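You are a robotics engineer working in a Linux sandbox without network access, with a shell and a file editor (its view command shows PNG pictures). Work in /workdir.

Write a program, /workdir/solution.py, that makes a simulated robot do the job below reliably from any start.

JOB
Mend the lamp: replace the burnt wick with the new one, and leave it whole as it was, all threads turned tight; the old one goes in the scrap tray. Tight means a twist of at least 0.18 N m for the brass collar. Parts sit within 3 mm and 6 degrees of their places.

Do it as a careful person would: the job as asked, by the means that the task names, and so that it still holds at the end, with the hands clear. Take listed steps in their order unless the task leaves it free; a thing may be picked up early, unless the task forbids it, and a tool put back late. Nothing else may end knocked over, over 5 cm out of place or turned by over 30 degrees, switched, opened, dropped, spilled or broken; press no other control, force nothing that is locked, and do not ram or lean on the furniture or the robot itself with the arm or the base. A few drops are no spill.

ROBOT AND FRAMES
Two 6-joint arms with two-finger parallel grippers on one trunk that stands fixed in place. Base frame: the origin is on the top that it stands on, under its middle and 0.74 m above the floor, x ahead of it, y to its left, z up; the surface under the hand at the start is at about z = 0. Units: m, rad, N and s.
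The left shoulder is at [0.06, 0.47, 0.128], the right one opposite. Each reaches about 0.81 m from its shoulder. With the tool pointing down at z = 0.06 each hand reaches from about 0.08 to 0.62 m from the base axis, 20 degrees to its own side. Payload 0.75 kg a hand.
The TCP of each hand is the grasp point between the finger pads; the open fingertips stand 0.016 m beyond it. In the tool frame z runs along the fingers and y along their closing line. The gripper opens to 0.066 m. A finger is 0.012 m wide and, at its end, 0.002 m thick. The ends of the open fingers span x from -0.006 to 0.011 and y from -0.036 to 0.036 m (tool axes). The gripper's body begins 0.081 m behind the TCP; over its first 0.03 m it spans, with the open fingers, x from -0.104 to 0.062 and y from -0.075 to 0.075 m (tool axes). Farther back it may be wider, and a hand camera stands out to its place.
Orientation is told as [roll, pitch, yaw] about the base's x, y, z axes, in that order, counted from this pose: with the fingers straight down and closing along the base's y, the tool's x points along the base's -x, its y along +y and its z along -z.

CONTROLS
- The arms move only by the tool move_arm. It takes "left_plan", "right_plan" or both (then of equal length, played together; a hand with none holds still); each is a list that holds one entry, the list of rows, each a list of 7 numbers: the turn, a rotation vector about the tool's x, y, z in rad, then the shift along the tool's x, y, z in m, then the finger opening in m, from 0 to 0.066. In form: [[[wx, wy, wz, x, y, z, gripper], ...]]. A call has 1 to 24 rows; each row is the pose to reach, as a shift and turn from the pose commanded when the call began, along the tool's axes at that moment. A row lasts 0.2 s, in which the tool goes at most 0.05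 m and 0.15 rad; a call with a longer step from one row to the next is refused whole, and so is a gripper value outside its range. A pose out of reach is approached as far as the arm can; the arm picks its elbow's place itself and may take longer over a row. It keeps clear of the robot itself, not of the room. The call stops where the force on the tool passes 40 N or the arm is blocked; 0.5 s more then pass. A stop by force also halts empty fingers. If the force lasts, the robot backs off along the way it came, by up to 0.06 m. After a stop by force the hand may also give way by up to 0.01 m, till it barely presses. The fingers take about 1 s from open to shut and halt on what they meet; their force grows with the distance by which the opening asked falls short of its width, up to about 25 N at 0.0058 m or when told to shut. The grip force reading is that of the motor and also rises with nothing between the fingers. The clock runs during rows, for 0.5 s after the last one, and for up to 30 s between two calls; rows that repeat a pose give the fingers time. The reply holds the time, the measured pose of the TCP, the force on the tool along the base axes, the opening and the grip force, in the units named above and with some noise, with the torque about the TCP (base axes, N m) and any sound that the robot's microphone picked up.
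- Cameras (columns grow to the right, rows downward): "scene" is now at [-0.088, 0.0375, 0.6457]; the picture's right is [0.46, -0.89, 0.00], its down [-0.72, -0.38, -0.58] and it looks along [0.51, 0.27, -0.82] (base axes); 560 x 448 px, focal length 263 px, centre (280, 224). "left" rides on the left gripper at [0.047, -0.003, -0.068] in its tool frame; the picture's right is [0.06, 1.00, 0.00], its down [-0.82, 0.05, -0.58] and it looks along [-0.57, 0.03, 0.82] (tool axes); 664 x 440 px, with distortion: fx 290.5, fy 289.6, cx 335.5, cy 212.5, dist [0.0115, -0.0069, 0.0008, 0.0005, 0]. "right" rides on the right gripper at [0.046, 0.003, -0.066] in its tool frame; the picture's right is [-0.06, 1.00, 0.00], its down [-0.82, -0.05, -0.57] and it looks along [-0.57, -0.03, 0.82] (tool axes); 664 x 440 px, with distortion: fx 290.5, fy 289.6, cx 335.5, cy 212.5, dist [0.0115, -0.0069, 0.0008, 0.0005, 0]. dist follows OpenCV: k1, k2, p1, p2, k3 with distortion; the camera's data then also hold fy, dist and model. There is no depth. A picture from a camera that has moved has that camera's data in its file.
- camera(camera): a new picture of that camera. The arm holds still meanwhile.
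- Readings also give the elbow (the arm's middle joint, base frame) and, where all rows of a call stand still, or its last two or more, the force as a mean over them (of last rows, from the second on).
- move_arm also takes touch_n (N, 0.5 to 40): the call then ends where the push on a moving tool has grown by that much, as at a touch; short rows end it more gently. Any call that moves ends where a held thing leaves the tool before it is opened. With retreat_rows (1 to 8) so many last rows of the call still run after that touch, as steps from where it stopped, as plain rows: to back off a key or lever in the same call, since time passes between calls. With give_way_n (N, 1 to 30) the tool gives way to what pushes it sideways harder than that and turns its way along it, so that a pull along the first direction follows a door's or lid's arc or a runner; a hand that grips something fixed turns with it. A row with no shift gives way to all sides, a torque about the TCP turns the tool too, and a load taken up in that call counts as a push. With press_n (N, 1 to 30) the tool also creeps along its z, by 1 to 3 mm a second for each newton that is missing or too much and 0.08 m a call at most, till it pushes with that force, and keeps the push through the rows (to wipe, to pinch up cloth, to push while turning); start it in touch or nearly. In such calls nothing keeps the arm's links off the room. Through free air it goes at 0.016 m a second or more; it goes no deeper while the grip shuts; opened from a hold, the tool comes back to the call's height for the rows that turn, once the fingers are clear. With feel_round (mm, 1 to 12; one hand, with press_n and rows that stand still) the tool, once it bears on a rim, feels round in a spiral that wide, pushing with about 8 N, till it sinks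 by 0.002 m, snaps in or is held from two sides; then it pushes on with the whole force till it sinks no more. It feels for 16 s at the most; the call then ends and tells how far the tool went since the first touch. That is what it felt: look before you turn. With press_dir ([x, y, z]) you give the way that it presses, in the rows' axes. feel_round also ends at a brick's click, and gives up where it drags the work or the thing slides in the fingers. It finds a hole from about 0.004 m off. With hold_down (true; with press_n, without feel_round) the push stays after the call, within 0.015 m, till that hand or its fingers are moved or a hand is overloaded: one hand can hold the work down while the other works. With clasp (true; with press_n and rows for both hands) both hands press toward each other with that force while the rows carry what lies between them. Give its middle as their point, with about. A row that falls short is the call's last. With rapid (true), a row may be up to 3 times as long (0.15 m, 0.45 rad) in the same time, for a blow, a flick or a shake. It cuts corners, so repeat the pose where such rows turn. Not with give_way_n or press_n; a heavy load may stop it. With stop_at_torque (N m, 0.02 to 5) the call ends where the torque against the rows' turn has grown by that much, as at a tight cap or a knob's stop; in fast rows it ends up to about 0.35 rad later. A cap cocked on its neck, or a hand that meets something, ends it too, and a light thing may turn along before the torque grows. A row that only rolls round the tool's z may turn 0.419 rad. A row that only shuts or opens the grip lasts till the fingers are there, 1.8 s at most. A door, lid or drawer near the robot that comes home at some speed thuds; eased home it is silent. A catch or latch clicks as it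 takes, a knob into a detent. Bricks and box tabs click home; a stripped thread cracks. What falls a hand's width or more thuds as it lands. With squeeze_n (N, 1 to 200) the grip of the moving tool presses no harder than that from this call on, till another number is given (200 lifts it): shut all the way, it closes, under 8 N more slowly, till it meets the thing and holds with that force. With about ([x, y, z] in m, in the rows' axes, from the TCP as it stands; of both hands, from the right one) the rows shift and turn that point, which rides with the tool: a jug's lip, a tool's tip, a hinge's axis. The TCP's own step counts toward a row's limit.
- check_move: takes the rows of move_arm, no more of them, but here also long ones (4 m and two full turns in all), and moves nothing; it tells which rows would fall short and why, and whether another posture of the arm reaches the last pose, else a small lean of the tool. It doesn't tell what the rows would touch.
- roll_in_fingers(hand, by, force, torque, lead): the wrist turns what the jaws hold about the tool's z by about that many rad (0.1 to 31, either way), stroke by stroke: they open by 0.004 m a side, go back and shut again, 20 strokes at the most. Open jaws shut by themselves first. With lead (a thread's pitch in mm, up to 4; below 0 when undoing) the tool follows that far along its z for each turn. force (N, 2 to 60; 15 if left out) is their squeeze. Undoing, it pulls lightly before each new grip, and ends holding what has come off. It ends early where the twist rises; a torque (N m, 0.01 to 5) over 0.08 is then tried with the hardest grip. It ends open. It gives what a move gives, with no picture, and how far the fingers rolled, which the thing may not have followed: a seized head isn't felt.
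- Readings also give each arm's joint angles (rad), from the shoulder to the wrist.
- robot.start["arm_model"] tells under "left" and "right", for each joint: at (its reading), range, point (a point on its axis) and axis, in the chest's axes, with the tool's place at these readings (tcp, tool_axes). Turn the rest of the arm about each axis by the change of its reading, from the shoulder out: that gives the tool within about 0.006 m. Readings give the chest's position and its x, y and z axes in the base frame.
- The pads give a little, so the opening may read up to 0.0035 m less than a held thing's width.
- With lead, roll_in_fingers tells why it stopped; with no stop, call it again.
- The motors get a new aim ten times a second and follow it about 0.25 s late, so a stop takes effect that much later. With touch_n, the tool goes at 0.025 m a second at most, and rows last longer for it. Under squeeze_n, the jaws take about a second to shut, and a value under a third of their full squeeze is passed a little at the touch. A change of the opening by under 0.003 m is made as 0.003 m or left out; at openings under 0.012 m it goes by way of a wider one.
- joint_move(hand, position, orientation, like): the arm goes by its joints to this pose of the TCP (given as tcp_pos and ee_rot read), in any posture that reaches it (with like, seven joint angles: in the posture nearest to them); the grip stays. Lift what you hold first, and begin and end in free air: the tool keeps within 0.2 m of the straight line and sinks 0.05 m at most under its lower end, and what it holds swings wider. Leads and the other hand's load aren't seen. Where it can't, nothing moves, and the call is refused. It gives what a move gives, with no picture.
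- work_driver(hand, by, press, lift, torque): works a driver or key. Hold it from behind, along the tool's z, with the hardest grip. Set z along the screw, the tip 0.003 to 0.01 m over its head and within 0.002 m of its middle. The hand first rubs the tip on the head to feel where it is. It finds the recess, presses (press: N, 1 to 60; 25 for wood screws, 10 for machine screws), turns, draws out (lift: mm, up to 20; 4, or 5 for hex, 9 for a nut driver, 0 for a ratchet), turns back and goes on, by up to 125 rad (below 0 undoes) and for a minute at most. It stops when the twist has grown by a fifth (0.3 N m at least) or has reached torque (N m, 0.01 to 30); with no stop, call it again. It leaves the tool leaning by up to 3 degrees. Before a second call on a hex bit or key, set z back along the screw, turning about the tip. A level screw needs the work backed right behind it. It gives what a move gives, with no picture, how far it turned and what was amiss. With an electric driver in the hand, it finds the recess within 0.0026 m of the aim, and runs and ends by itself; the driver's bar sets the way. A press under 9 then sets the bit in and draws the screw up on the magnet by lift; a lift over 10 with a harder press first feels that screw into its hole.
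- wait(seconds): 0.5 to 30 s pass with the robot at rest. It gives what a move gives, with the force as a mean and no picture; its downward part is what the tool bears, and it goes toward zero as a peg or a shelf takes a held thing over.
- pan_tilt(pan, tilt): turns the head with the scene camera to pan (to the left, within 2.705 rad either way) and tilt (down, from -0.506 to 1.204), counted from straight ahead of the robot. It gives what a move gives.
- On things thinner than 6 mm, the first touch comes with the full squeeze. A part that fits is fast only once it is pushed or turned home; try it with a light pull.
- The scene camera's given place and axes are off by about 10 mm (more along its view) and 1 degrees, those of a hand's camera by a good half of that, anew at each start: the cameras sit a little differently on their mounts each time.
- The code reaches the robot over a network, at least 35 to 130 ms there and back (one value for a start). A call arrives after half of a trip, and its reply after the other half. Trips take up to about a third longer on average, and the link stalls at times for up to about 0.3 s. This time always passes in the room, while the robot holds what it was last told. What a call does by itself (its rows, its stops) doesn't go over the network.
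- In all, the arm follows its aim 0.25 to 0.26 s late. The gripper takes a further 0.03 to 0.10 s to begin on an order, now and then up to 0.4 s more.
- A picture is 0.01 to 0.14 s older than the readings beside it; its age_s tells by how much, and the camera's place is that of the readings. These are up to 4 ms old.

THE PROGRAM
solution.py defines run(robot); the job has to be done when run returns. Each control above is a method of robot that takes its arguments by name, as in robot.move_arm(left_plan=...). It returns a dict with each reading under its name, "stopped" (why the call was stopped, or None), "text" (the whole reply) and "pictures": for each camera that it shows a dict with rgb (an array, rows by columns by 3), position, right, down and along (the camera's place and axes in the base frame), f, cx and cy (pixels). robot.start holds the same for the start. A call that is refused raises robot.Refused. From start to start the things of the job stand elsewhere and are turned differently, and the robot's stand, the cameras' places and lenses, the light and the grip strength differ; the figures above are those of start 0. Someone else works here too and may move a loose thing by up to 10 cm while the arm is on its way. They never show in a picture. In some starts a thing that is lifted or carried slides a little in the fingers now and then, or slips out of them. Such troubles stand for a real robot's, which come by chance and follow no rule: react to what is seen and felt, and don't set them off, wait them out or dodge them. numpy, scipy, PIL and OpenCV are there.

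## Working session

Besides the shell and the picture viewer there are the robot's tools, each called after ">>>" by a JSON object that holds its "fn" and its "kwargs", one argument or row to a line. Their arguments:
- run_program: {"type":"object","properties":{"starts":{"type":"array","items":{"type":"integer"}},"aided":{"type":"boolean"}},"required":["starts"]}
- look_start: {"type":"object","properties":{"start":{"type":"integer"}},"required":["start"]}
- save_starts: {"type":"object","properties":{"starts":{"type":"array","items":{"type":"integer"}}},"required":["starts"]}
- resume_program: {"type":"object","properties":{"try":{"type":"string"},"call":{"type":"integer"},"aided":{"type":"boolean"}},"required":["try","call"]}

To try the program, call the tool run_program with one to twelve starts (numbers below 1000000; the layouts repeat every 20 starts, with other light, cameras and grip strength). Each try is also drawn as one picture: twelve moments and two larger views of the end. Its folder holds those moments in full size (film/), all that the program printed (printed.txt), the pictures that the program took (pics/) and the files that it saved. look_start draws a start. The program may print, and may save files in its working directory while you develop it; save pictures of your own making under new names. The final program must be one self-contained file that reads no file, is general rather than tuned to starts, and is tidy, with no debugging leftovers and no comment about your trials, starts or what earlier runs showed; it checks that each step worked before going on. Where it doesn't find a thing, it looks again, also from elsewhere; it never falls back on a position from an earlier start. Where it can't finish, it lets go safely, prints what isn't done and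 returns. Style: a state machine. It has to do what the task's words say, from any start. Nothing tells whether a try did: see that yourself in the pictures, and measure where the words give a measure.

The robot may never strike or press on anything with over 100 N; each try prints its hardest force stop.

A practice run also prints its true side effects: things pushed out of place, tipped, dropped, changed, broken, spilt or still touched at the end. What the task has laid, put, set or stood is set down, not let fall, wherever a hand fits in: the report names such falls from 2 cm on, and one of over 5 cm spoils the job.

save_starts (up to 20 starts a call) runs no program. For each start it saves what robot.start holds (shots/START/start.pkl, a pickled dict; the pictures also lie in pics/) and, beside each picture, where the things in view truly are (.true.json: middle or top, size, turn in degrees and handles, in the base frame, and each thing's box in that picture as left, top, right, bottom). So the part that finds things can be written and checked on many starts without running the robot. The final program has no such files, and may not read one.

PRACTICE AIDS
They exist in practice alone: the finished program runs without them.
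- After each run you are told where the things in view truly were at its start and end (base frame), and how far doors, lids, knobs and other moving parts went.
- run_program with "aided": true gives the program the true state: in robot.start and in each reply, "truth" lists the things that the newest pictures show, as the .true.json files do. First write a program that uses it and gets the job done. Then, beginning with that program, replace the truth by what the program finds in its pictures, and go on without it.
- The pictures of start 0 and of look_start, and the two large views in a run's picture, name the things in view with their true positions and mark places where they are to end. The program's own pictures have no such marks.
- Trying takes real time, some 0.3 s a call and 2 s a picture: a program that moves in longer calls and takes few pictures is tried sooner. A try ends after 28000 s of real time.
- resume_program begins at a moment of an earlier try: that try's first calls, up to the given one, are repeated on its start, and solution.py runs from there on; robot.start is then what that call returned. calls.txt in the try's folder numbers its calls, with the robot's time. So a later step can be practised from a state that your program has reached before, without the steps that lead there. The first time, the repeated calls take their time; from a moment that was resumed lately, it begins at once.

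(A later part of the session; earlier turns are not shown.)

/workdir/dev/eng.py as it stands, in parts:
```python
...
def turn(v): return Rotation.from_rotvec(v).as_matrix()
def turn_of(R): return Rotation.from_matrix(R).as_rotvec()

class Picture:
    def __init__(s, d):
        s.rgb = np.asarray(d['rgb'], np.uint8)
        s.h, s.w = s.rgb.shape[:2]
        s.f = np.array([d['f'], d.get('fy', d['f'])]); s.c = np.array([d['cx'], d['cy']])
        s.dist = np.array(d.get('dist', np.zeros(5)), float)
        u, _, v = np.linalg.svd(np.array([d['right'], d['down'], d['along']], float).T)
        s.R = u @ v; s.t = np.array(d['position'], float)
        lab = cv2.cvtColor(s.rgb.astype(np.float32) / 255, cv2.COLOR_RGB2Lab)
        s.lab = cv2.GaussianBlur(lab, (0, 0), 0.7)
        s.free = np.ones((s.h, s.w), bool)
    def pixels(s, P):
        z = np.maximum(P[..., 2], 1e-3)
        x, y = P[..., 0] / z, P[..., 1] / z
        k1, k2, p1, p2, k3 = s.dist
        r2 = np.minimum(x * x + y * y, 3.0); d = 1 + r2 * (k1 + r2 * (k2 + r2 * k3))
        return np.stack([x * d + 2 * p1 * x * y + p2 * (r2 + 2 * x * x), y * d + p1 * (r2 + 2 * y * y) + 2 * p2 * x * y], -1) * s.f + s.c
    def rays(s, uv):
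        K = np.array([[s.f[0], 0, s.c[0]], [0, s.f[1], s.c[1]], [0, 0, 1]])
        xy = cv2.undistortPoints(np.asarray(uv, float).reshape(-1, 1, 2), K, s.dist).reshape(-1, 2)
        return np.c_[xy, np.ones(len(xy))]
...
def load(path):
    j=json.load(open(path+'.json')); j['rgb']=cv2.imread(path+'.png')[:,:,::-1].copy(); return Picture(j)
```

View /workdir/pics/m.png

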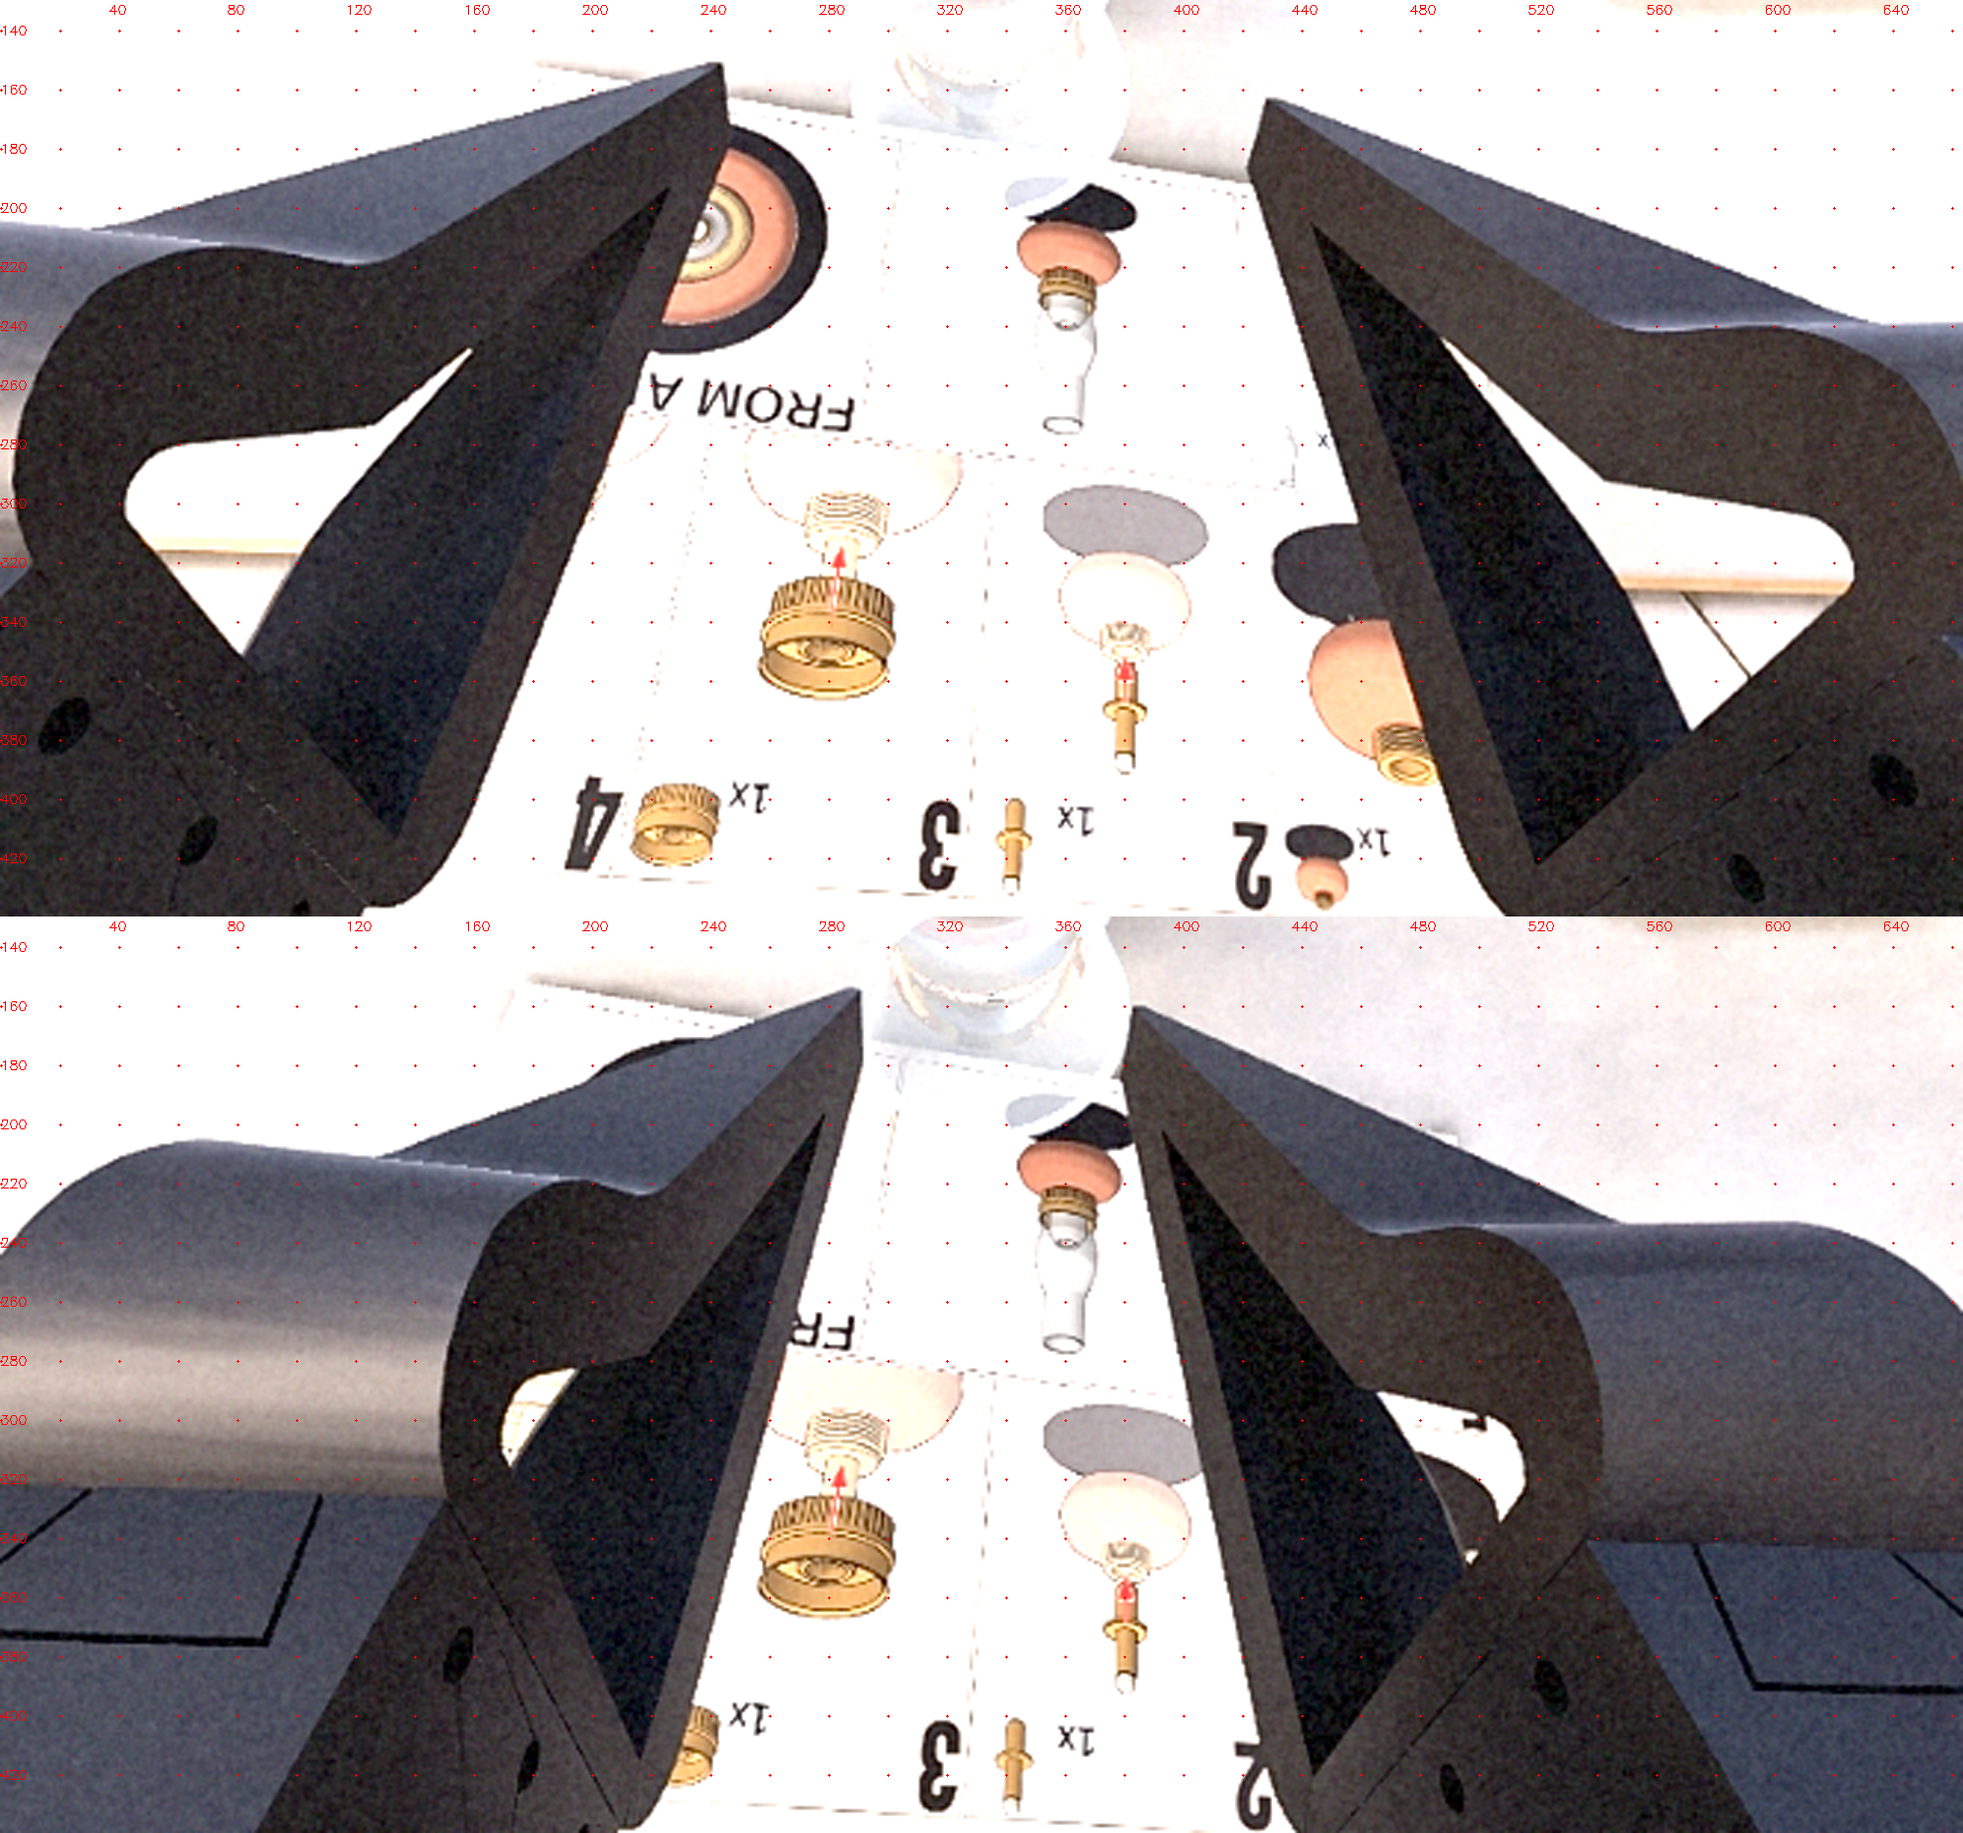

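```bash
cd /workdir; cat > dev/t6.py <<'EOF'
from eng import *
import pickle
from scipy.optimize import least_squares
R0=np.diag([-1.,1,-1])
def rpy2R(r): return Rotation.from_euler('xyz', r).as_matrix() @ R0
def mount(s,side):
    pic=Picture(s['pictures'][side]); R=rpy2R(s[side+'_ee_rot']); p=np.array(s[side+'_tcp_pos'])
    return pic,R.T@pic.R,R.T@(pic.t-p)
if __name__=='__main__':
  for i in range(0,20,3):
    s=pickle.load(open(f'/workdir/shots/{i}/start.pkl','rb'))
    for side in ('left','right'):
        pic,Rm,tm=mount(s,side); print(i,side,np.round(tm*1000,1),np.round(np.degrees(turn_of(Rm)),1),pic.f,pic.c,pic.dist[:2],pic.rgb.shape)
  s=pickle.load(open(f'/workdir/shots/0/start.pkl','rb')); pic,Rm,tm=mount(s,'left')
  obs={'A':[(243.5,150.7),(428.5,162.5),(290.3,153.7),(383,159.7)],'B':[(246.5,176),(422,187),(291.5,178),(378.7,184)],
   'D':[(35,206.5),(630,238),(127,211),(548,233)],'E':[(226,192),(443.5,205),(278.5,195.5),(393,202)],'F':[(126,273.5),(542,292),(218,278),(460,289)],'G':[(134,413),(519,422),(216,415),(443.5,421)]}
  U=np.array(list(obs.values()))
  def f(x):
    R=turn(x[:3])@Rm; t=tm+[0,x[3],0]; X=x[4:].reshape(-1,3); r=[]
    for k,(sg,g) in enumerate([(-1,.033),(1,.033),(-1,.0165),(1,.0165)]):
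        P=np.c_[X[:,0],sg*(g+X[:,1]),X[:,2]]; r.append((pic.pixels((P-t)@R)-U[:,k])*np.array([1,1,.1,1,1,1])[:,None])
    return np.r_[np.ravel(r),x[:3]/0.01]
  o=least_squares(f,np.zeros(4+18)); print(np.degrees(o.x[:3]),o.x[3]*1000); print(np.round(o.x[4:].reshape(-1,3)*1000,1), np.round(o.fun,1))
  R=turn(o.x[:3])@Rm; t=tm+[0,o.x[3],0]
  for uv in [(161,400),(187,330),(129,218.5),(80,213),(40,229),(15,255),(4,295),(12,322),(42,300),(60,280),(130,436),(150,424)]:
    d=R@pic.rays([uv])[0]; P=t+d*(-.033-t[1])/d[1]; print(uv,np.round(P*1000,1))
EOF
cd dev; python3 t6.py
```

```text
0 left [ 46.5  -2.8 -68.6] [-28.2 -26.5  83.6] [290.5 289.6] [335.5 212.5] [ 0.0115 -0.0069] (440, 664, 3)
0 right [ 46.6   1.7 -65.7] [-26.9 -28.5  90.2] [290.5 289.6] [335.5 212.5] [ 0.0115 -0.0069] (440, 664, 3)
3 left [ 47.4  -1.9 -68.2] [-28.  -26.6  83.7] [290.5 289.6] [335.5 212.5] [ 0.0115 -0.0069] (440, 664, 3)
3 right [ 46.1   2.6 -67.7] [-26.9 -28.6  90.3] [290.5 289.6] [335.5 212.5] [ 0.0115 -0.0069] (440, 664, 3)
6 left [ 47.   -2.3 -68.5] [-28.1 -26.3  83.7] [290.5 289.6] [335.5 212.5] [ 0.0115 -0.0069] (440, 664, 3)
6 right [ 46.    2.6 -67.6] [-26.8 -28.3  90.2] [290.5 289.6] [335.5 212.5] [ 0.0115 -0.0069] (440, 664, 3)
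9 left [ 46.3  -2.8 -68.4] [-28.1 -26.5  83.7] [290.5 289.6] [335.5 212.5] [ 0.0115 -0.0069] (440, 664, 3)
9 right [ 47.1   1.6 -67.9] [-26.9 -28.5  90.3] [290.5 289.6] [335.5 212.5] [ 0.0115 -0.0069] (440, 664, 3)
12 left [ 47.1  -2.2 -68.6] [-28.  -26.4  83.7] [290.5 289.6] [335.5 212.5] [ 0.0115 -0.0069] (440, 664, 3)
12 right [ 46.    2.5 -67.9] [-26.8 -28.5  90.2] [290.5 289.6] [335.5 212.5] [ 0.0115 -0.0069] (440, 664, 3)
15 left [ 46.5  -2.6 -68.6] [-28.1 -26.5  83.6] [290.5 289.6] [335.5 212.5] [ 0.0115 -0.0069] (440, 664, 3)
15 right [ 47.2   2.  -67.9] [-26.9 -28.5  90.2] [290.5 289.6] [335.5 212.5] [ 0.0115 -0.0069] (440, 664, 3)
18 left [ 46.5  -2.7 -68.9] [-28.  -26.4  83.6] [290.5 289.6] [335.5 212.5] [ 0.0115 -0.0069] (440, 664, 3)
18 right [ 47.2   1.9 -67.7] [-26.8 -28.5  90.2] [290.5 289.6] [335.5 212.5] [ 0.0115 -0.0069] (440, 664, 3)
[-2.78728714e-01 -4.77615036e-08 -6.36108547e-01] -1.4249202842746174
[[  2.9   0.2  28.2]
 [ -6.5  -0.1  27. ]
 [ 13.3  23.4 -24.6]
 [ -3.5   1.9  10.1]
 [  3.7   6.6 -31.1]
 [-23.7   7.3 -43.5]] [ 0.2  0.1  0.1  0.  -0.1 -0.  -0.1  0.4  0.5  0.5 -0.6  0.2 -0.  -0.1
  0.1 -0.6 -0.1 -0.  -0.1 -0.3  0.4  0.3 -0.3  0.3  0.2  0.1  0.   0.7
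  0.1  0.   0.2 -0.1 -0.3 -0.2  0.   0.   0.5 -0.1  0.2 -0.1 -0.   0.
  0.2 -0.1 -0.3 -0.6 -0.3 -0.6 -0.5 -0.  -1.1]
(161, 400) [-17.1 -33.  -43.6]
(187, 330) [-14.8 -33.  -30.4]
(129, 218.5) [ 18.6 -33.  -33.4]
(80, 213) [ 24.4 -33.  -40.1]
(40, 229) [ 25.8 -33.  -45. ]
(15, 255) [ 25.3 -33.  -48.3]
(4, 295) [ 22.8 -33.  -51. ]
(12, 322) [ 20.  -33.  -51.9]
(42, 300) [ 19.3 -33.  -48.8]
(60, 280) [ 19.5 -33.  -46.2]
(130, 436) [-11.9 -33.  -50.9]
(150, 424) [-16.9 -33.  -47.6]
```

```bash
cd /workdir; mkdir -p src; cat > src/a_vision.py <<'EOF'
import cv2
import numpy as np
from scipy.spatial.transform import Rotation

UP = np.array([0.0, 0.0, 1.0])


# ---------------------------------------------------------------- geometry

def unit(v):
    return v / (np.linalg.norm(v, axis=-1, keepdims=True) + 1e-12)


def turn(vector):
    return Rotation.from_rotvec(vector).as_matrix()


def turn_of(matrix):
    return Rotation.from_matrix(matrix).as_rotvec()


def swing(a, b):
    """The shortest turn that takes direction a to direction b."""
    a, b = unit(a), unit(b)
    normal = np.cross(a, b)
    if np.linalg.norm(normal) < 1e-9 and a @ b < 0:
        return turn(np.pi * unit(np.cross(a, [a[1] + 0.3, a[2] + 0.5, a[0]])))
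    return turn(unit(normal) * np.arctan2(np.linalg.norm(normal), a @ b))


def angle(a, b):
    return float(np.arccos(np.clip(unit(a) @ unit(b), -1, 1)))


class Pose:
    """A rigid motion: a turn R, then a shift p."""

    def __init__(self, R=np.eye(3), p=(0, 0, 0)):
        self.R, self.p = np.array(R, float), np.array(p, float)

    def __matmul__(self, other):
        return Pose(self.R @ other.R, self.R @ other.p + self.p)

    def __call__(self, points):
        return np.asarray(points) @ self.R.T + self.p

    @property
    def inv(self):
        return Pose(self.R.T, -self.R.T @ self.p)

    @property
    def axis(self):
        return self.R[:, 2]

    def shifted(self, by):
        return Pose(self.R, self.p + by)

    def turned(self, R, about):
        return Pose(R @ self.R, R @ (self.p - about) + about)


# ------------------------------------------------------------------ shapes

# What tells the inside of an outline from its outside, as weights on L*a*b*.
NONE, ANY, DARK, RED, YELLOW, BRIGHT = range(6)
CUES = np.array([[0, 0, 0], [0, 0, 0], [-1, 0, 0], [0.2, 1.6, 0.4], [0, 0, 1.6], [1, 0, 0]], np.float32)


class Turned:
    """A turned part. Its profile runs outward and up: radius and height in mm,
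    the cue of an outline there, and the cue of a crease that shows on the face."""

    def __init__(self, profile, clear=False):
        rows = np.array([tuple(row) + (NONE,) * (4 - len(row)) for row in profile], float)
        self.rz, self.cue, self.crease = rows[:, :2] / 1000, rows[:, 2].astype(int), rows[:, 3].astype(int)
        self.clear = clear
        run = np.roll(self.rz, -1, 0) - self.rz
        self.normal = unit(np.c_[run[:, 1], -run[:, 0]])
        self.radius, self.height = self.rz.max(0)
        grid = np.zeros((int(self.height * 4000) + 3, int(self.radius * 4000) + 3), np.uint8)
        cv2.fillPoly(grid, [np.int32(np.round(self.rz * 4000)) + [0, 1]], 1)
        self.grid = cv2.erode(grid, np.ones((3, 3), np.uint8)).astype(bool)

    def edges(self, eye, step):
        """Rows of point, tangent, outward normal and cue for the edges that face the eye."""
        rho, bearing, h = np.hypot(eye[0], eye[1]) + 1e-9, np.arctan2(eye[1], eye[0]), eye[2]
        rows = []
        for i, (r, z) in enumerate(self.rz):
            if not (self.cue[i] or self.crease[i]):
                continue
            before, after = self.normal[i - 1], self.normal[i]
            count = max(12, int(2 * np.pi * r / step))
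            a = (np.arange(count) + 0.5) * 2 * np.pi / count
            faces = [n[0] * (rho * np.cos(a) - r) + n[1] * (h - z) > 0 for n in (before, after)]
            outline = (faces[0] != faces[1]) & (before[0] * after[1] > before[1] * after[0])
            cue = np.where(outline, self.cue[i], self.crease[i] * (faces[0] & faces[1]))
            c, s, one = np.cos(a + bearing), np.sin(a + bearing), np.ones(count)
            n = before + after
            rows.append(np.c_[r * c, r * s, z * one, -s, c, 0 * one, n[0] * c, n[0] * s, n[1] * one, cue][cue > 0])
            j = (i + 1) % len(self.rz)
            if not (self.cue[i] and self.cue[j]) or after[0] < 1e-3:
                continue
            cosine = (r + after[1] * (z - h) / after[0]) / rho
            if abs(cosine) >= 1:
                continue
            for a in bearing + np.arccos(cosine) * np.array([1, -1]):
                lift = np.array([[np.cos(a), np.sin(a), 0], [0, 0, 1]])
                start, run = self.rz[i] @ lift, (self.rz[j] - self.rz[i]) @ lift
                count = int(round(np.linalg.norm(np.cross(run, unit(eye - start))) / step))
                share = (np.arange(count) + 0.5) / max(count, 1)
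                rest = np.r_[unit(run), after @ lift, self.cue[i]]
                rows.append(np.c_[start + np.outer(share, run), np.tile(rest, (count, 1))])
        return np.vstack(rows) if rows else np.zeros((0, 10))

    def hides(self, points, eye):
        """Which of the points lie behind this part, seen from the eye."""
        if self.clear or not len(points):
            return np.zeros(len(points), bool)
        t = np.r_[np.arange(0.0015, 0.02, 0.00075), np.arange(0.02, 0.2, 0.0015)]
        ray = points[:, None] + unit(eye - points)[:, None] * t[:, None]
        r = (np.hypot(ray[..., 0], ray[..., 1]) * 4000 + 0.5).astype(int)
        z = np.floor(ray[..., 2] * 4000 + 1.5).astype(int)
        near = (r < self.grid.shape[1]) & (z >= 0) & (z < self.grid.shape[0])
        near &= t < np.linalg.norm(eye - points, axis=1)[:, None]
        return (near & self.grid[z * near, r * near]).any(1)


class Stack:
    """Turned parts on one axis, each at its height."""

    def __init__(self, *layers):
        self.layers = layers
        self.radius = max(part.radius for part, _ in layers)
        self.height = max(part.height + z for part, z in layers)

    def edges(self, eye, step):
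        rows = [part.edges(eye - z * UP, step) for part, z in self.layers]
        for block, (_, z) in zip(rows, self.layers):
            block[:, 2] += z
        rows = np.vstack(rows)
        return rows[~self.hides(rows[:, :3], eye)]

    def hides(self, points, eye):
        return np.any([part.hides(points - z * UP, eye - z * UP) for part, z in self.layers], 0)


class Lines:
    """Straight edges, each as start, end, outward normal (mm) and cue."""

    def __init__(self, lines):
        self.lines = [(np.array(a) / 1000, np.array(b) / 1000, n, cue) for a, b, n, cue in lines]

    def edges(self, eye, step):
        rows = []
        for a, b, normal, cue in self.lines:
            count = max(3, int(np.linalg.norm(b - a) / step))
            share = (np.arange(count) + 0.5) / count
            rows.append(np.c_[a + np.outer(share, b - a), np.tile(np.r_[unit(b - a), normal, cue], (count, 1))])
        return np.vstack(rows)


# ---------------------------------------------------------------- pictures

class Picture:
    """One picture. Points are given in the camera's axes (right, down, along)."""

    def __init__(self, data):
        self.rgb = np.ascontiguousarray(data["rgb"], np.uint8)
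        self.size = np.array(self.rgb.shape[1::-1])
        self.f = np.array([data["f"], data.get("fy", data["f"])], float)
        self.centre = np.array([data["cx"], data["cy"]], float)
        self.dist = np.array(data.get("dist", np.zeros(5)), float)
        u, _, v = np.linalg.svd(np.array([data["right"], data["down"], data["along"]], float).T)
        self.pose = Pose(u @ v, data["position"])
        lab = cv2.cvtColor(self.rgb.astype(np.float32) / 255, cv2.COLOR_RGB2Lab)
        self.lab = cv2.GaussianBlur(lab, (0, 0), 0.7)
        self.free = np.ones(self.rgb.shape[:2], np.uint8)

    def pixels(self, points):
        depth = np.maximum(points[..., 2], 1e-3)
        x, y = points[..., 0] / depth, points[..., 1] / depth
        k1, k2, p1, p2, k3 = self.dist
        r2 = np.minimum(x * x + y * y, 3.0)
        radial = 1 + r2 * (k1 + r2 * (k2 + r2 * k3))
        return self.centre + self.f * np.stack([x * radial + 2 * p1 * x * y + p2 * (r2 + 2 * x * x),
                                                y * radial + 2 * p2 * x * y + p1 * (r2 + 2 * y * y)], -1)

    def rays(self, pixels):
        K = np.array([[self.f[0], 0, self.centre[0]], [0, self.f[1], self.centre[1]], [0, 0, 1]])
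        flat = cv2.undistortPoints(np.asarray(pixels, float).reshape(-1, 1, 2), K, self.dist).reshape(-1, 2)
        return np.c_[flat, np.ones(len(flat))]

    def sample(self, pixels, image=None):
        at = pixels.astype(np.float32)
        return cv2.remap(self.lab if image is None else image, at[..., 0], at[..., 1], cv2.INTER_LINEAR,
                         borderMode=cv2.BORDER_REPLICATE)

    def shows(self, pixels):
        inside = ((pixels > 3) & (pixels < self.size - 4)).all(-1)
        at = np.clip(np.round(pixels), 0, self.size - 1).astype(int)
        return inside & (self.free[at[..., 1], at[..., 0]] > 0)

    def cover(self, points, margin=3):
        """Leave out what lies behind the convex hull of these points."""
        hull = cv2.convexHull(np.int32(np.clip(self.pixels(points), -3000, 3000)))
        cv2.fillConvexPoly(self.free, hull, 0)
        cv2.polylines(self.free, [hull], True, 0, 2 * margin)

    def trace(self, model, pose, spacing=3.0):
        """The model's visible edges: points, pixels, outward normals and cues."""
        eye = pose.inv.p
        distance = max(np.linalg.norm(eye - UP * getattr(model, "height", 0) / 2), 0.05)
        rows = model.edges(eye, spacing * distance / self.f[0])
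        points = pose(rows[:, :3])
        at = self.pixels(points)
        along = unit(self.pixels(points + 1e-4 * rows[:, 3:6] @ pose.R.T) - at)
        normal = np.c_[along[:, 1], -along[:, 0]]
        outward = ((self.pixels(points + 1e-4 * rows[:, 6:9] @ pose.R.T) - at) * normal).sum(1)
        normal *= np.where(outward < 0, -1, 1)[:, None]
        keep = self.shows(at) & (points[:, 2] > 0.01)
        return points[keep], at[keep], normal[keep], rows[keep, 9].astype(int)

    def snap(self, at, normal, cue, reach):
        """Offset along the normal to the likeliest edge near each pixel, and its contrast."""
        t = np.arange(-2 * reach - 2, 2 * reach + 2.01, 0.5)
        line = at[:, None] + normal[:, None] * t[:, None]
        side = 1.2 * np.c_[-normal[:, 1], normal[:, 0]][:, None]
        colour = (self.sample(line - side) + self.sample(line) + self.sample(line + side)) / 3
        fall, t = colour[:, :-2] - colour[:, 2:], t[1:-1]
        contrast = np.linalg.norm(fall, axis=2)
        signed = np.einsum("ntc,nc->nt", fall, CUES[cue])
        contrast = np.where((cue == ANY)[:, None], contrast, np.clip(2 * signed, 0, contrast))
        peak = (contrast[:, 1:-1] >= contrast[:, :-2]) & (contrast[:, 1:-1] > contrast[:, 2:])
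        merit = peak * np.sqrt(contrast[:, 1:-1]) * np.exp(-0.5 * (t[1:-1] / reach) ** 2)
        best, row = merit.argmax(1) + 1, np.arange(len(at))
        a, b, c = (contrast[row, best + k] for k in (-1, 0, 1))
        found = merit.max(1) > 0
        return (t[best] + 0.25 * (a - c) / np.minimum(a - 2 * b + c, -1e-6)) * found, b * found


class Fit:
    """A model's pose in a picture. Support is the share of its edges that the picture bears out."""

    def __init__(self, pose, support=0.0, count=0, strain=0.0):
        self.pose, self.support, self.count, self.strain = pose, support, count, strain
        self.merit = support * min(1.0, count / 40) - 0.01 * strain


def refine(picture, model, pose, guess, pivot, shift, tilt, reaches=(3, 2, 1.5, 1, 1)):
    """Draw the model's edges onto the picture's. The guess holds it softly: its
    pivot to within shift, and its axes to within tilt."""
    stiffness = np.r_[np.ones(3) / tilt ** 2, np.ones(3) / shift ** 2]

    def strayed():
        return np.r_[turn_of(pose.R @ guess.R.T), pose(pivot) - guess(pivot)]

    for reach in reaches + (None,):
        points, at, normal, cue = picture.trace(model, pose)
        if len(at) < 12:
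            return Fit(pose)
        offset, contrast = picture.snap(at, normal, cue, reach or 1)
        trust = contrast ** 2 / (contrast ** 2 + 4)
        if reach is None:
            support = float(np.mean(trust * np.exp(-0.5 * (offset / 0.7) ** 2)))
            return Fit(pose, support, len(at), float(strayed() ** 2 @ stiffness))
        slope = normal * picture.f / points[:, 2:]
        slope = np.c_[slope, -(slope * points[:, :2]).sum(1) / points[:, 2]]
        J = np.c_[np.cross(points - pose(pivot), slope), slope]
        x, away = np.zeros(6), strayed()
        for _ in range(6):
            weight = trust / (1 + ((offset - J @ x) / (0.5 * reach)) ** 2) / reach ** 2
            x = np.linalg.solve(J.T @ (J * weight[:, None]) + np.diag(stiffness),
                                J.T @ (weight * offset) - stiffness * away)
        pose = pose.turned(turn(x[:3]), pose(pivot)).shifted(x[3:])
EOF
cat > dev/common.py <<'EOF'
import sys,json,pickle,glob,os
sys.path.insert(0,'/workdir/src')
from a_vision import *
np.set_printoptions(suppress=True,linewidth=200,precision=3)
R0=np.diag([-1.,1,-1])
def rpy2R(r): return Rotation.from_euler('xyz', r).as_matrix() @ R0
def load(path):
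    path=path[:-4] if path.endswith('.png') else path
    j=json.load(open(path+'.json')); j['rgb']=cv2.imread(path+'.png')[:,:,::-1].copy(); return Picture(j)
def draw(pic,items,s=2,mask=False):
    im=(255*(pic.rgb[:,:,::-1]/255.)**0.7).astype(np.uint8)
    if mask: im[pic.free==0]=im[pic.free==0]//2+np.array([60,0,60],np.uint8)
    im=cv2.resize(im,None,fx=s,fy=s,interpolation=cv2.INTER_CUBIC)
    for model,pose in items:
        _,at,n,cue=pic.trace(model,pose)
        if not len(at): continue
        off,c=pic.snap(at,n,cue,1)
        for u,o,k in zip(at,off,c): cv2.circle(im,tuple(np.int32(((u+.5)*s-.5)*16)),12,(0,255,0) if abs(o)<0.8 and k>1.5 else (255,0,255),-1,cv2.LINE_AA,4)
    return im
def grid(ims,cols,out='/workdir/pics/m.png'):
    h=max(i.shape[0] for i in ims); w=max(i.shape[1] for i in ims)
    ims=[np.pad(i,((0,h-i.shape[0]),(0,w-i.shape[1]),(0,0))) for i in ims]
    while len(ims)%cols: ims.append(np.zeros_like(ims[0]))
    cv2.imwrite(out,np.vstack([np.hstack(ims[i:i+cols]) for i in range(0,len(ims),cols)]))
EOF
cat > dev/t7.py <<'EOF'
from common import *
from scipy.optimize import least_squares
def fingers(m,gap):
    ax,az,bx,bz,cx,ox,oy,dx,dy=m
    L=[]
    for s in (-1,1):
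        g=gap*500
        L+=[((ax,s*g,az),(bx,s*g,bz),(0,-s,1),DARK),((bx,s*g,bz),(cx,s*g,-50),(-1,-s,0),DARK),((ox,s*(g+oy),16),(dx,s*(g+dy),-30),(1,s,0),DARK)]
    return Lines(L)
m=np.array([2.9,16.2,-6.5,15.6,-16.3,2.9,0.8,12.1,20.5])
def coarse(pic,model,guess):
    L=cv2.GaussianBlur(np.log(pic.lab[...,0]+10),(0,0),2.5)
    g=np.dstack([cv2.Sobel(L,cv2.CV_32F,1,0),cv2.Sobel(L,cv2.CV_32F,0,1)])/8
    g/=np.linalg.norm(g,axis=2,keepdims=True)+0.04
    P,at,n,cue=pic.trace(model,guess,6)
    a=np.arange(-0.012,0.0121,0.001); S=np.stack(np.meshgrid(a,a,np.arange(-0.02,0.0201,0.002)),-1).reshape(-1,3)
    sc=(pic.sample(pic.pixels(P[None]+S[:,None]),g)*n).sum(2).mean(1)
    return guess.shifted(S[sc.argmax()])
D=[]
for i in range(20):
    s=pickle.load(open(f'/workdir/shots/{i}/start.pkl','rb'))
    for side in ('left','right'):
        pic=Picture(s['pictures'][side]); g=pic.pose.inv@Pose(rpy2R(s[side+'_ee_rot']),s[side+'_tcp_pos'])
        D.append([pic,g,coarse(pic,fingers(m,0.066),g),s[side+'_finger_gap']])
for it in range(4):
    obs=[]
    for d in D:
        pic,g,p,gap=d
        F=refine(pic,fingers(m,gap),p,g,np.zeros(3),0.006,0.01); d[2]=F.pose
        if it==3: print(np.round(F.support,2),np.round((F.pose.p-g.p)*1000,1),np.round(np.degrees(turn_of(F.pose.R@g.R.T)),2), np.round(F.pose.inv.p*1000,1))
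        o=[]
        for ln in fingers(m,gap).lines:
            one=Lines([(ln[0]*1000,ln[1]*1000,ln[2],ln[3])])
            P,at,n,cue=pic.trace(one,F.pose); off,c=pic.snap(at,n,cue,1.5); ok=(c>3)&(abs(off)<1.5)
            ok[:1]=False; ok[-1:]=False
            o.append(pic.rays((at+n*off[:,None])[ok]) if ok.any() else np.zeros((0,3)))
        obs.append(o)
    def res(x,k,m):
        pic,g,p,gap=D[k]; p=Pose(turn(x[:3])@g.R,g.p+x[3:]); r=[]
        for ln,rays in zip(fingers(m,gap).lines,obs[k]):
            nn=unit(np.cross(p(ln[0]),p(ln[1]))); r.append(rays@nn/np.linalg.norm(nn[:2])*290/0.5)
        return np.r_[np.concatenate(r),x[:3]/0.006,x[3:]/0.004]
    if it==3: break
    x=np.r_[m,np.concatenate([np.r_[turn_of(p.R@g.R.T),p.p-g.p] for _,g,p,_ in D])]
    for _ in range(4):
        H=np.zeros((len(x),len(x))); b=np.zeros(len(x))
        for k in range(len(D)):
            idx=np.r_[0:9,9+6*k:15+6*k]; f=lambda y:res(y[9:],k,y[:9]); y=x[idx]; r=f(y)
            J=np.array([(f(y+1e-6*e)-r)/1e-6 for e in np.eye(15)]).T
            H[np.ix_(idx,idx)]+=J.T@J; b[idx]+=J.T@r
        x-=np.linalg.solve(H+1e-3*np.eye(len(x)),b)
    m=x[:9]; print(m)
    for k,d in enumerate(D): y=x[9+6*k:15+6*k]; d[2]=Pose(turn(y[:3])@d[1].R,d[1].p+y[3:])
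E=np.array([np.r_[np.degrees(turn_of(p.R@g.R.T)),(p.p-g.p)*1000] for _,g,p,_ in D])
print(E[::2].mean(0),E[::2].std(0));print(E[1::2].mean(0),E[1::2].std(0))
EOF
cd dev; time python3 t7.py
```

```text
[  2.784  19.224  -1.963  19.468 -13.475   8.618   0.877  19.651  14.951]
[  2.747  18.467  -2.001  18.315 -13.626   8.838   0.238  20.496  12.188]
[  2.764  17.925  -2.088  17.852 -13.631   8.607   0.996  20.229  13.085]
0.88 [-0.1 -1.6 10.6] [-0.02 -0.12  0.45] [ 51.3  -3.2 -78.2]
0.87 [ 8.3  1.8 14. ] [-1.2   1.87  0.03] [ 54.9  -3.  -77.6]
0.95 [-1.3  1.4 -4. ] [-0.17 -0.19 -0.22] [ 45.9  -1.4 -64.7]
0.89 [-2.1 -2.  -2.9] [ 0.45 -0.76 -0.27] [ 43.4   3.5 -66.5]
0.92 [ -2.2  -1.4 -10.2] [ 0.72  0.05 -0.13] [ 40.6   0.3 -60.6]
0.97 [-1.2 -1.   1.5] [ 0.03 -0.61 -0.34] [ 46.4   2.3 -69.7]
0.95 [ 3.4 -1.1  2.7] [-0.05  0.82 -0.26] [ 47.9  -4.1 -71.2]
0.97 [-2.1 -1.8 -3. ] [ 0.14 -0.34  0.07] [ 43.    4.1 -66.1]
0.96 [-0.8  0.5 -1.9] [-0.01  0.47 -0.32] [ 46.   -1.6 -66.5]
0.98 [ 0.9 -4.2 -5.8] [ 0.45 -0.14  0.36] [ 41.    0.8 -65. ]
0.92 [ 3.8 -3.  -2.7] [1.29 1.18 0.04] [ 44.2  -4.8 -67.2]
0.93 [-2.8 -1.3  5.4] [ 0.01 -0.5   0.29] [ 49.5   4.2 -73.4]
0.78 [-0.2  2.1 -2.7] [-0.6  -0.11  0.44] [ 46.5  -2.1 -65.5]
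0.91 [1.2 1.8 5.8] [-0.49  0.34  0.17] [ 50.3   2.1 -71.8]
0.97 [-0.2  1.8 -3.3] [ 0.11 -0.07  0.15] [ 46.5  -1.9 -64.9]
0.88 [-0.2 -3.3 12.8] [ 0.24 -0.17 -0.  ] [ 50.7   2.3 -79.5]
0.95 [ 3.9 -3.4  0.2] [0.26 1.21 0.12] [ 45.4  -5.1 -70.3]
0.92 [ 8.  -5.4  1.6] [0.67 0.76 0.08] [ 44.8  -3.2 -71.7]
0.83 [-4.4  9.4 -8.3] [-0.88 -1.07 -0.18] [ 48.6   0.1 -57. ]
0.9 [ 2.5 -1.1 -9.2] [ 0.85  0.42 -0.23] [ 41.9  -0.8 -60.4]
0.78 [  1.2   2.6 -12.8] [ 0.68  0.47 -0.53] [ 42.   -2.6 -56.1]
0.9 [-3.  -4.   8.1] [ 0.   -1.09 -0.32] [ 47.9   3.3 -76.8]
0.96 [ 3.8 -2.9  0.7] [0.26 1.3  0.08] [ 45.9  -4.1 -70.7]
0.92 [ 0.8  4.2 -4.7] [-0.28 -0.39  0.15] [ 46.8   2.3 -61.6]
0.95 [-2.4 -0.2  3.9] [-0.05 -0.21 -0.09] [ 49.2  -0.2 -71.9]
0.96 [-1.2  3.4  0.1] [-0.19 -0.55 -0.44] [ 48.6   3.1 -66.2]
0.94 [-0.9  0.2 -3.2] [0.34 0.19 0.08] [ 45.4  -1.9 -65.7]
0.87 [-4.  -4.7  5.5] [ 0.1  -0.67  0.08] [ 46.9   4.7 -75.1]
0.95 [ 2.6 -0.1  0.2] [-0.55  0.5   0.06] [ 45.5  -4.8 -69.4]
0.9 [-1.7 -0.2 -8. ] [ 0.71 -0.24 -0.28] [ 43.6   3.4 -61. ]
0.96 [10.1 -1.9 -0.8] [0.1  2.01 0.45] [ 44.3  -9.6 -69.2]
0.92 [-3.3 -3.2 -3.3] [ 0.43 -1.27 -0.12] [ 43.1   3.3 -66.8]
0.95 [ 2.6 -1.4 -1.3] [-0.3   1.21  0.01] [ 45.2  -4.  -68.6]
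0.87 [-2.1 -0.3 10.3] [-0.59 -0.64 -0.35] [ 52.3   4.8 -77.3]
0.96 [-0.3 -0.4 -5.1] [ 0.53  0.36 -0.4 ] [ 44.7  -2.  -64.3]
0.93 [-1.5  2.8  9.4] [-1.12 -0.5  -0.79] [ 52.9   4.7 -75.2]
0.93 [ 0.2  2.8 -2.4] [ 0.4   0.36 -0.64] [ 47.9  -2.4 -64.9]
0.96 [1.8 5.2 1.8] [-0.82  0.19 -0.23] [ 51.7   0.6 -66.9]
0.88 [-2.9 12.4 -1.9] [-1.83 -0.72 -0.46] [ 54.4  -0.8 -61.5]
0.92 [ 3.8 -0.5  0.4] [ 0.05  0.05 -0.24] [ 46.1  -1.6 -68.4]
[ 0.011  0.382 -0.068  0.787  0.799 -2.123] [0.643 0.727 0.308 3.172 3.845 4.878]
[-0.028 -0.212 -0.119  0.106 -0.692  1.992] [0.566 0.682 0.272 3.344 2.99  6.617]
real	0m10.035s
user	0m9.320s
sys	0m0.901s
```

```bash
cd /workdir; cat >> src/a_vision.py <<'EOF'


def edge_maps(picture, aim, focal, half):
    """Look along aim with a new focal length and rate, for every cue and each of
    16 directions, how well an edge of that kind shows at each pixel."""
    u = np.arange(-half, half + 1) / focal
    rays = np.stack(np.broadcast_arrays(u[None, :], u[:, None], 1.0), -1)
    at = picture.pixels(rays @ aim.T)
    smooth = cv2.GaussianBlur(picture.lab, (0, 0), max(0.3, 0.55 * picture.f[0] / focal))
    colour = picture.sample(at, smooth)
    gx, gy = (cv2.Sobel(colour, cv2.CV_32F, k, 1 - k) / 8 for k in (1, 0))
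    total = (gx * gx + gy * gy).sum(2) + 4
    shown = picture.shows(at)
    maps = np.zeros((len(CUES), 16) + total.shape, np.float32)
    for k in range(16):
        fall = -(np.float32(np.cos(k * np.pi / 8)) * gx + np.float32(np.sin(k * np.pi / 8)) * gy)
        energy = (fall * fall).sum(2)
        rating = np.clip(4 * energy / (total - 3.99) - 3, 0, 1) * energy / total
        for cue in range(1, len(CUES)):
            sign = 1 if cue == ANY else np.clip(2 * (fall @ CUES[cue]) / np.sqrt(energy + 1e-6), 0, 1)
            maps[cue, k] = np.where(shown, rating * sign, 0.25)
        maps[:, k] = [0.5 * (m + cv2.dilate(m, np.ones((3, 3), np.uint8))) for m in maps[:, k]]
    return maps


def locate(picture, model, guess, shift, tilt, slide=None):
    """Find a turned model near a guess of its pose. The guess may be off by about
    shift (m) and tilt (rad), and across the view by slide (m)."""
    slide = slide or shift
    pivot = UP * model.height / 2
    middle = guess(pivot)
    distance = np.linalg.norm(middle)
    points, _, normal, cue = picture.trace(model, guess, 2.0)
    if len(points) < 12:
        return Fit(guess)
    aim = swing(UP, middle)
    flat = points @ aim
    span = np.abs(flat[:, :2] / flat[:, 2:]).max()
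    focal = min(picture.f[0] * 0.8, 45 / span)
    window = int(np.clip(2.5 * slide / distance * focal, 3, 60))
    half = int(1.5 * span * focal) + window + 6
    maps = np.lib.stride_tricks.sliding_window_view(edge_maps(picture, aim, focal, half), (2 * window + 1,) * 2, (2, 3))
    pick = np.linspace(0, len(points) - 1, min(len(points), 140)).astype(int)
    along = np.c_[-normal[pick, 1], normal[pick, 0], np.zeros(len(pick))] @ aim
    along = along[:, :2] - flat[pick, :2] / flat[pick, 2:] * along[:, 2:]
    heading = np.round(np.arctan2(-along[:, 0], along[:, 1]) * 8 / np.pi).astype(int) % 16
    cue, arms = cue[pick], points[pick] - middle

    def steps(extent, per_pixel):
        count = min(int(extent / per_pixel / 1.5 + 0.5), 6)
        return np.linspace(-extent, extent, 2 * count + 1) if count else [0.0]

    lever = np.percentile(np.abs(arms @ aim[:, 2]), 90) + 1e-3
    leans = steps(2 * tilt, distance / focal / lever)
    u = np.arange(-window, window + 1) / focal * distance / slide
    penalty = 0.004 * (u[:, None] ** 2 + u[None, :] ** 2)
    trials = []
    for a in leans:
        for b in leans:
            lean = turn(guess.R @ [a, b, 0])
            leaning = arms @ lean.T @ aim
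            for depth in steps(2.5 * shift, distance / focal / span):
                seen = leaning + UP * (distance + depth)
                at = np.round(seen[:, :2] / np.maximum(seen[:, 2:], 0.01) * focal).astype(int)
                at = np.clip(at + half - window, 0, 2 * (half - window))
                score = maps[cue, heading, at[:, 1], at[:, 0]].mean(0) - penalty
                row, col = np.unravel_index(score.argmax(), score.shape)
                cost = 0.004 * ((a * a + b * b) / tilt ** 2 + (depth / shift) ** 2)
                trials.append((score[row, col] - cost, lean, depth, (col - window) / focal, (row - window) / focal))
    trials.sort(key=lambda trial: -trial[0])
    starts, fits = [], []
    for _, lean, depth, x, y in trials[:60]:
        aside = swing(middle, aim @ [x, y, 1])
        pose = guess.turned(lean, middle).shifted(aim[:, 2] * depth).turned(aside, np.zeros(3))
        marks = picture.pixels(pose(np.array([[0, 0, 0], [0, 0, model.height], [model.radius, 0, pivot[2]]])))
        if len(starts) < 4 and all(np.abs(marks - other).max() > 3 for other in starts):
            starts.append(marks)
            fits.append(refine(picture, model, pose, guess, pivot, max(shift, slide), tilt))
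    fits.append(refine(picture, model, guess, guess, pivot, max(shift, slide), tilt))
    return max(fits, key=lambda fit: fit.merit)
EOF
cat > src/b_shapes.py <<'EOF'
from a_vision import *


# ------------------------------------------------------- the lamp and hands

BASE = Turned([(0, 0, NONE), (66, 0, DARK), (66, 6, DARK), (40, 12, NONE), (14, 22, NONE), (14, 34, NONE),
               (30, 37, RED), (41, 42, RED), (49, 50, RED), (52, 58, RED), (51, 66, RED), (46, 74, RED),
               (36, 81, RED), (18, 86, NONE), (18, 100, NONE), (9, 100, NONE), (9, 70, NONE), (0, 70, NONE)])
COLLAR = Turned([(19, 0, NONE), (26.5, 0, ANY), (26.5, 13, ANY), (28, 13, ANY), (28, 16, ANY), (26.5, 16, ANY),
                 (26.5, 26, ANY), (27.5, 28, ANY, ANY), (25, 28, NONE), (25, 16, NONE), (10, 16, NONE),
                 (10, 12, NONE), (19, 12, NONE)])
CONE = Turned([(16, 0, NONE), (17.5, 0, ANY), (17.5, 25, ANY), (10, 35, ANY, ANY), (9, 35, NONE), (16, 25, NONE)])
CHIMNEY = Turned([(22, 0, NONE), (24, 0, NONE), (24, 14, ANY), (28, 38, ANY), (29, 53, ANY), (27, 65, ANY),
                  (19, 93, ANY), (18, 135, ANY, ANY), (16, 135, ANY, ANY), (17, 93, NONE), (27, 53, NONE),
                  (22, 14, NONE)], clear=True)
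WICK = Turned([(0, 0, NONE), (7, 0, YELLOW), (8.5, 2, YELLOW), (8.5, 28, YELLOW), (16, 28, YELLOW), (16, 31, ANY),
               (7.5, 31, ANY), (7.5, 60, ANY), (6.25, 60, ANY), (6.25, 67, ANY), (5.2, 68, ANY), (0, 68, NONE)])


def finger_edges(gap):
    """The straight edges of both fingers in the tool's axes."""
    lines = []
    for side in (-1, 1):
        y = side * gap * 500
        lines += [((6.5, y, 16), (-3.1, y, 16), (0, -side, 1), DARK),
                  ((-3.1, y, 16), (-14.6, y, -52), (-1, -side, 0), DARK),
                  ((7.6, y + side, 14.1), (19.2, y + side * 13.1, -31.9), (1, side, 0), DARK)]
    return Lines(lines)


def finger_blocks(gap):
    """Convex blocks that make up both fingers, as corner points in the tool's axes."""
    blade = [(7, 0, 16), (-3.1, 0, 16), (7, 1, 16), (22, 0, -44), (22, 16, -44), (-16, 0, -60), (-16, 16, -44)]
    knuckle = [(x, y, z) for x, z in ((22, -42), (28, -48), (30.5, -55), (28, -62), (-16, -60)) for y in (0, 30)]
    return [(np.array(block) / 1000 + [0, gap / 2, 0]) * [1, side, 1] for block in (blade, knuckle) for side in (-1, 1)]


def find_fingers(picture, guess, gap):
    """Where the tool truly lies in the axes of its camera."""
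    model = finger_edges(gap)
    light = cv2.GaussianBlur(np.log(picture.lab[..., 0] + 10), (0, 0), 2.5)
    slope = np.dstack([cv2.Sobel(light, cv2.CV_32F, k, 1 - k) for k in (1, 0)]) / 8
    slope /= np.linalg.norm(slope, axis=2, keepdims=True) + 0.04
    points, _, normal, _ = picture.trace(model, guess, 6)
    across, deep = np.arange(-0.015, 0.0151, 0.001), np.arange(-0.022, 0.0221, 0.002)
    shifts = np.stack(np.meshgrid(across, across, deep), -1).reshape(-1, 3)
    score = (picture.sample(picture.pixels(points + shifts[:, None]), slope) * normal).sum(2).mean(1)
    return refine(picture, model, guess.shifted(shifts[score.argmax()]), guess, np.zeros(3), 0.006, 0.012,
                  (4, 3, 2, 1.5, 1, 1))
EOF
cat > dev/t8.py <<'EOF'
from common import *
from b_shapes import *
import time
P='/workdir/runs/002_start0/pics/'
s=pickle.load(open(f'/workdir/shots/0/start.pkl','rb')); T={}
for side in ('left','right'):
    pic=Picture(s['pictures'][side]); g=pic.pose.inv@Pose(rpy2R(s[side+'_ee_rot']),s[side+'_tcp_pos'])
    F=find_fingers(pic,g,0.066); T[side]=F.pose; print(F.support,F.pose.inv.p)
LAMP=Stack((BASE,0),(COLLAR,.091),(CHIMNEY,.107)); W=Stack((WICK,0)); out=[]
for f in ['004_left','006_left','014_left','017_left','019_left','040_right']:
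    pic=load(P+f)
    for b in finger_blocks(0.066): pic.cover(T[f[4:]](b))
    t=time.time()
    F=locate(pic,LAMP,pic.pose.inv@Pose(p=(.295,.15,0)),0.008,0.04,0.012)
    G=locate(pic,W,pic.pose.inv@Pose(p=(.294,.007,0)),0.008,0.04,0.012)
    print(f,time.time()-t,[(round(x.support,2),x.count,np.round((pic.pose@x.pose).p*1000,1),np.round(np.degrees((pic.pose@x.pose).axis[:2]),2)) for x in (F,G)])
    im=draw(pic,[(LAMP,F.pose),(W,G.pose)],mask=True); x0=250 if f[4]=='l' else 650
    out.append(im[:(600 if len(out)<3 else 880),x0:x0+650])
cv2.imwrite('/workdir/pics/m.png',np.vstack([np.hstack(out[:3]),np.hstack(out[3:])]))
EOF
cd dev; time python3 t8.py
```

```text
0.8889423178103197 [ 0.05  -0.003 -0.08 ]
0.8835782329393885 [ 0.054 -0.003 -0.08 ]
004_left 0.4003121852874756 [(0.56, 425, array([309.1, 148. , -11.6]), array([-1.47, -0.24])), (0.81, 38, array([308.6,   1.3, -18.6]), array([-1.64,  0.89]))]
006_left 0.42986536026000977 [(0.53, 492, array([307.4, 149.2, -17.8]), array([-1.16, -0.05])), (0.78, 44, array([306.4,   2.1, -21.9]), array([-1.63,  0.24]))]
014_left 0.3627052307128906 [(0.6, 388, array([306.7, 146.7, -16.4]), array([-0.68, -1.2 ])), (0.81, 44, array([303.3,   3.6, -15.2]), array([-1.24, -0.77]))]
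017_left 0.47128748893737793 [(0.56, 502, array([304.2, 139.5,  -8.3]), array([-1.31, -0.54])), (0.83, 47, array([297.9,  -3.1,  -9.6]), array([-0.61, -0.79]))]
019_left 0.4780561923980713 [(0.53, 575, array([297.3, 134.1,  -4.4]), array([-1.1 , -1.03])), (0.81, 39, array([287.2,  -6.9,  -6.1]), array([-0.76, -0.78]))]
040_right 0.43207764625549316 [(0.62, 207, array([292.4, 161.2, -13.3]), array([0.07, 0.27])), (0.79, 77, array([298.5,  20.3, -17.7]), array([0.85, 1.54]))]
real	0m4.114s
user	0m3.945s
sys	0m0.334s
```

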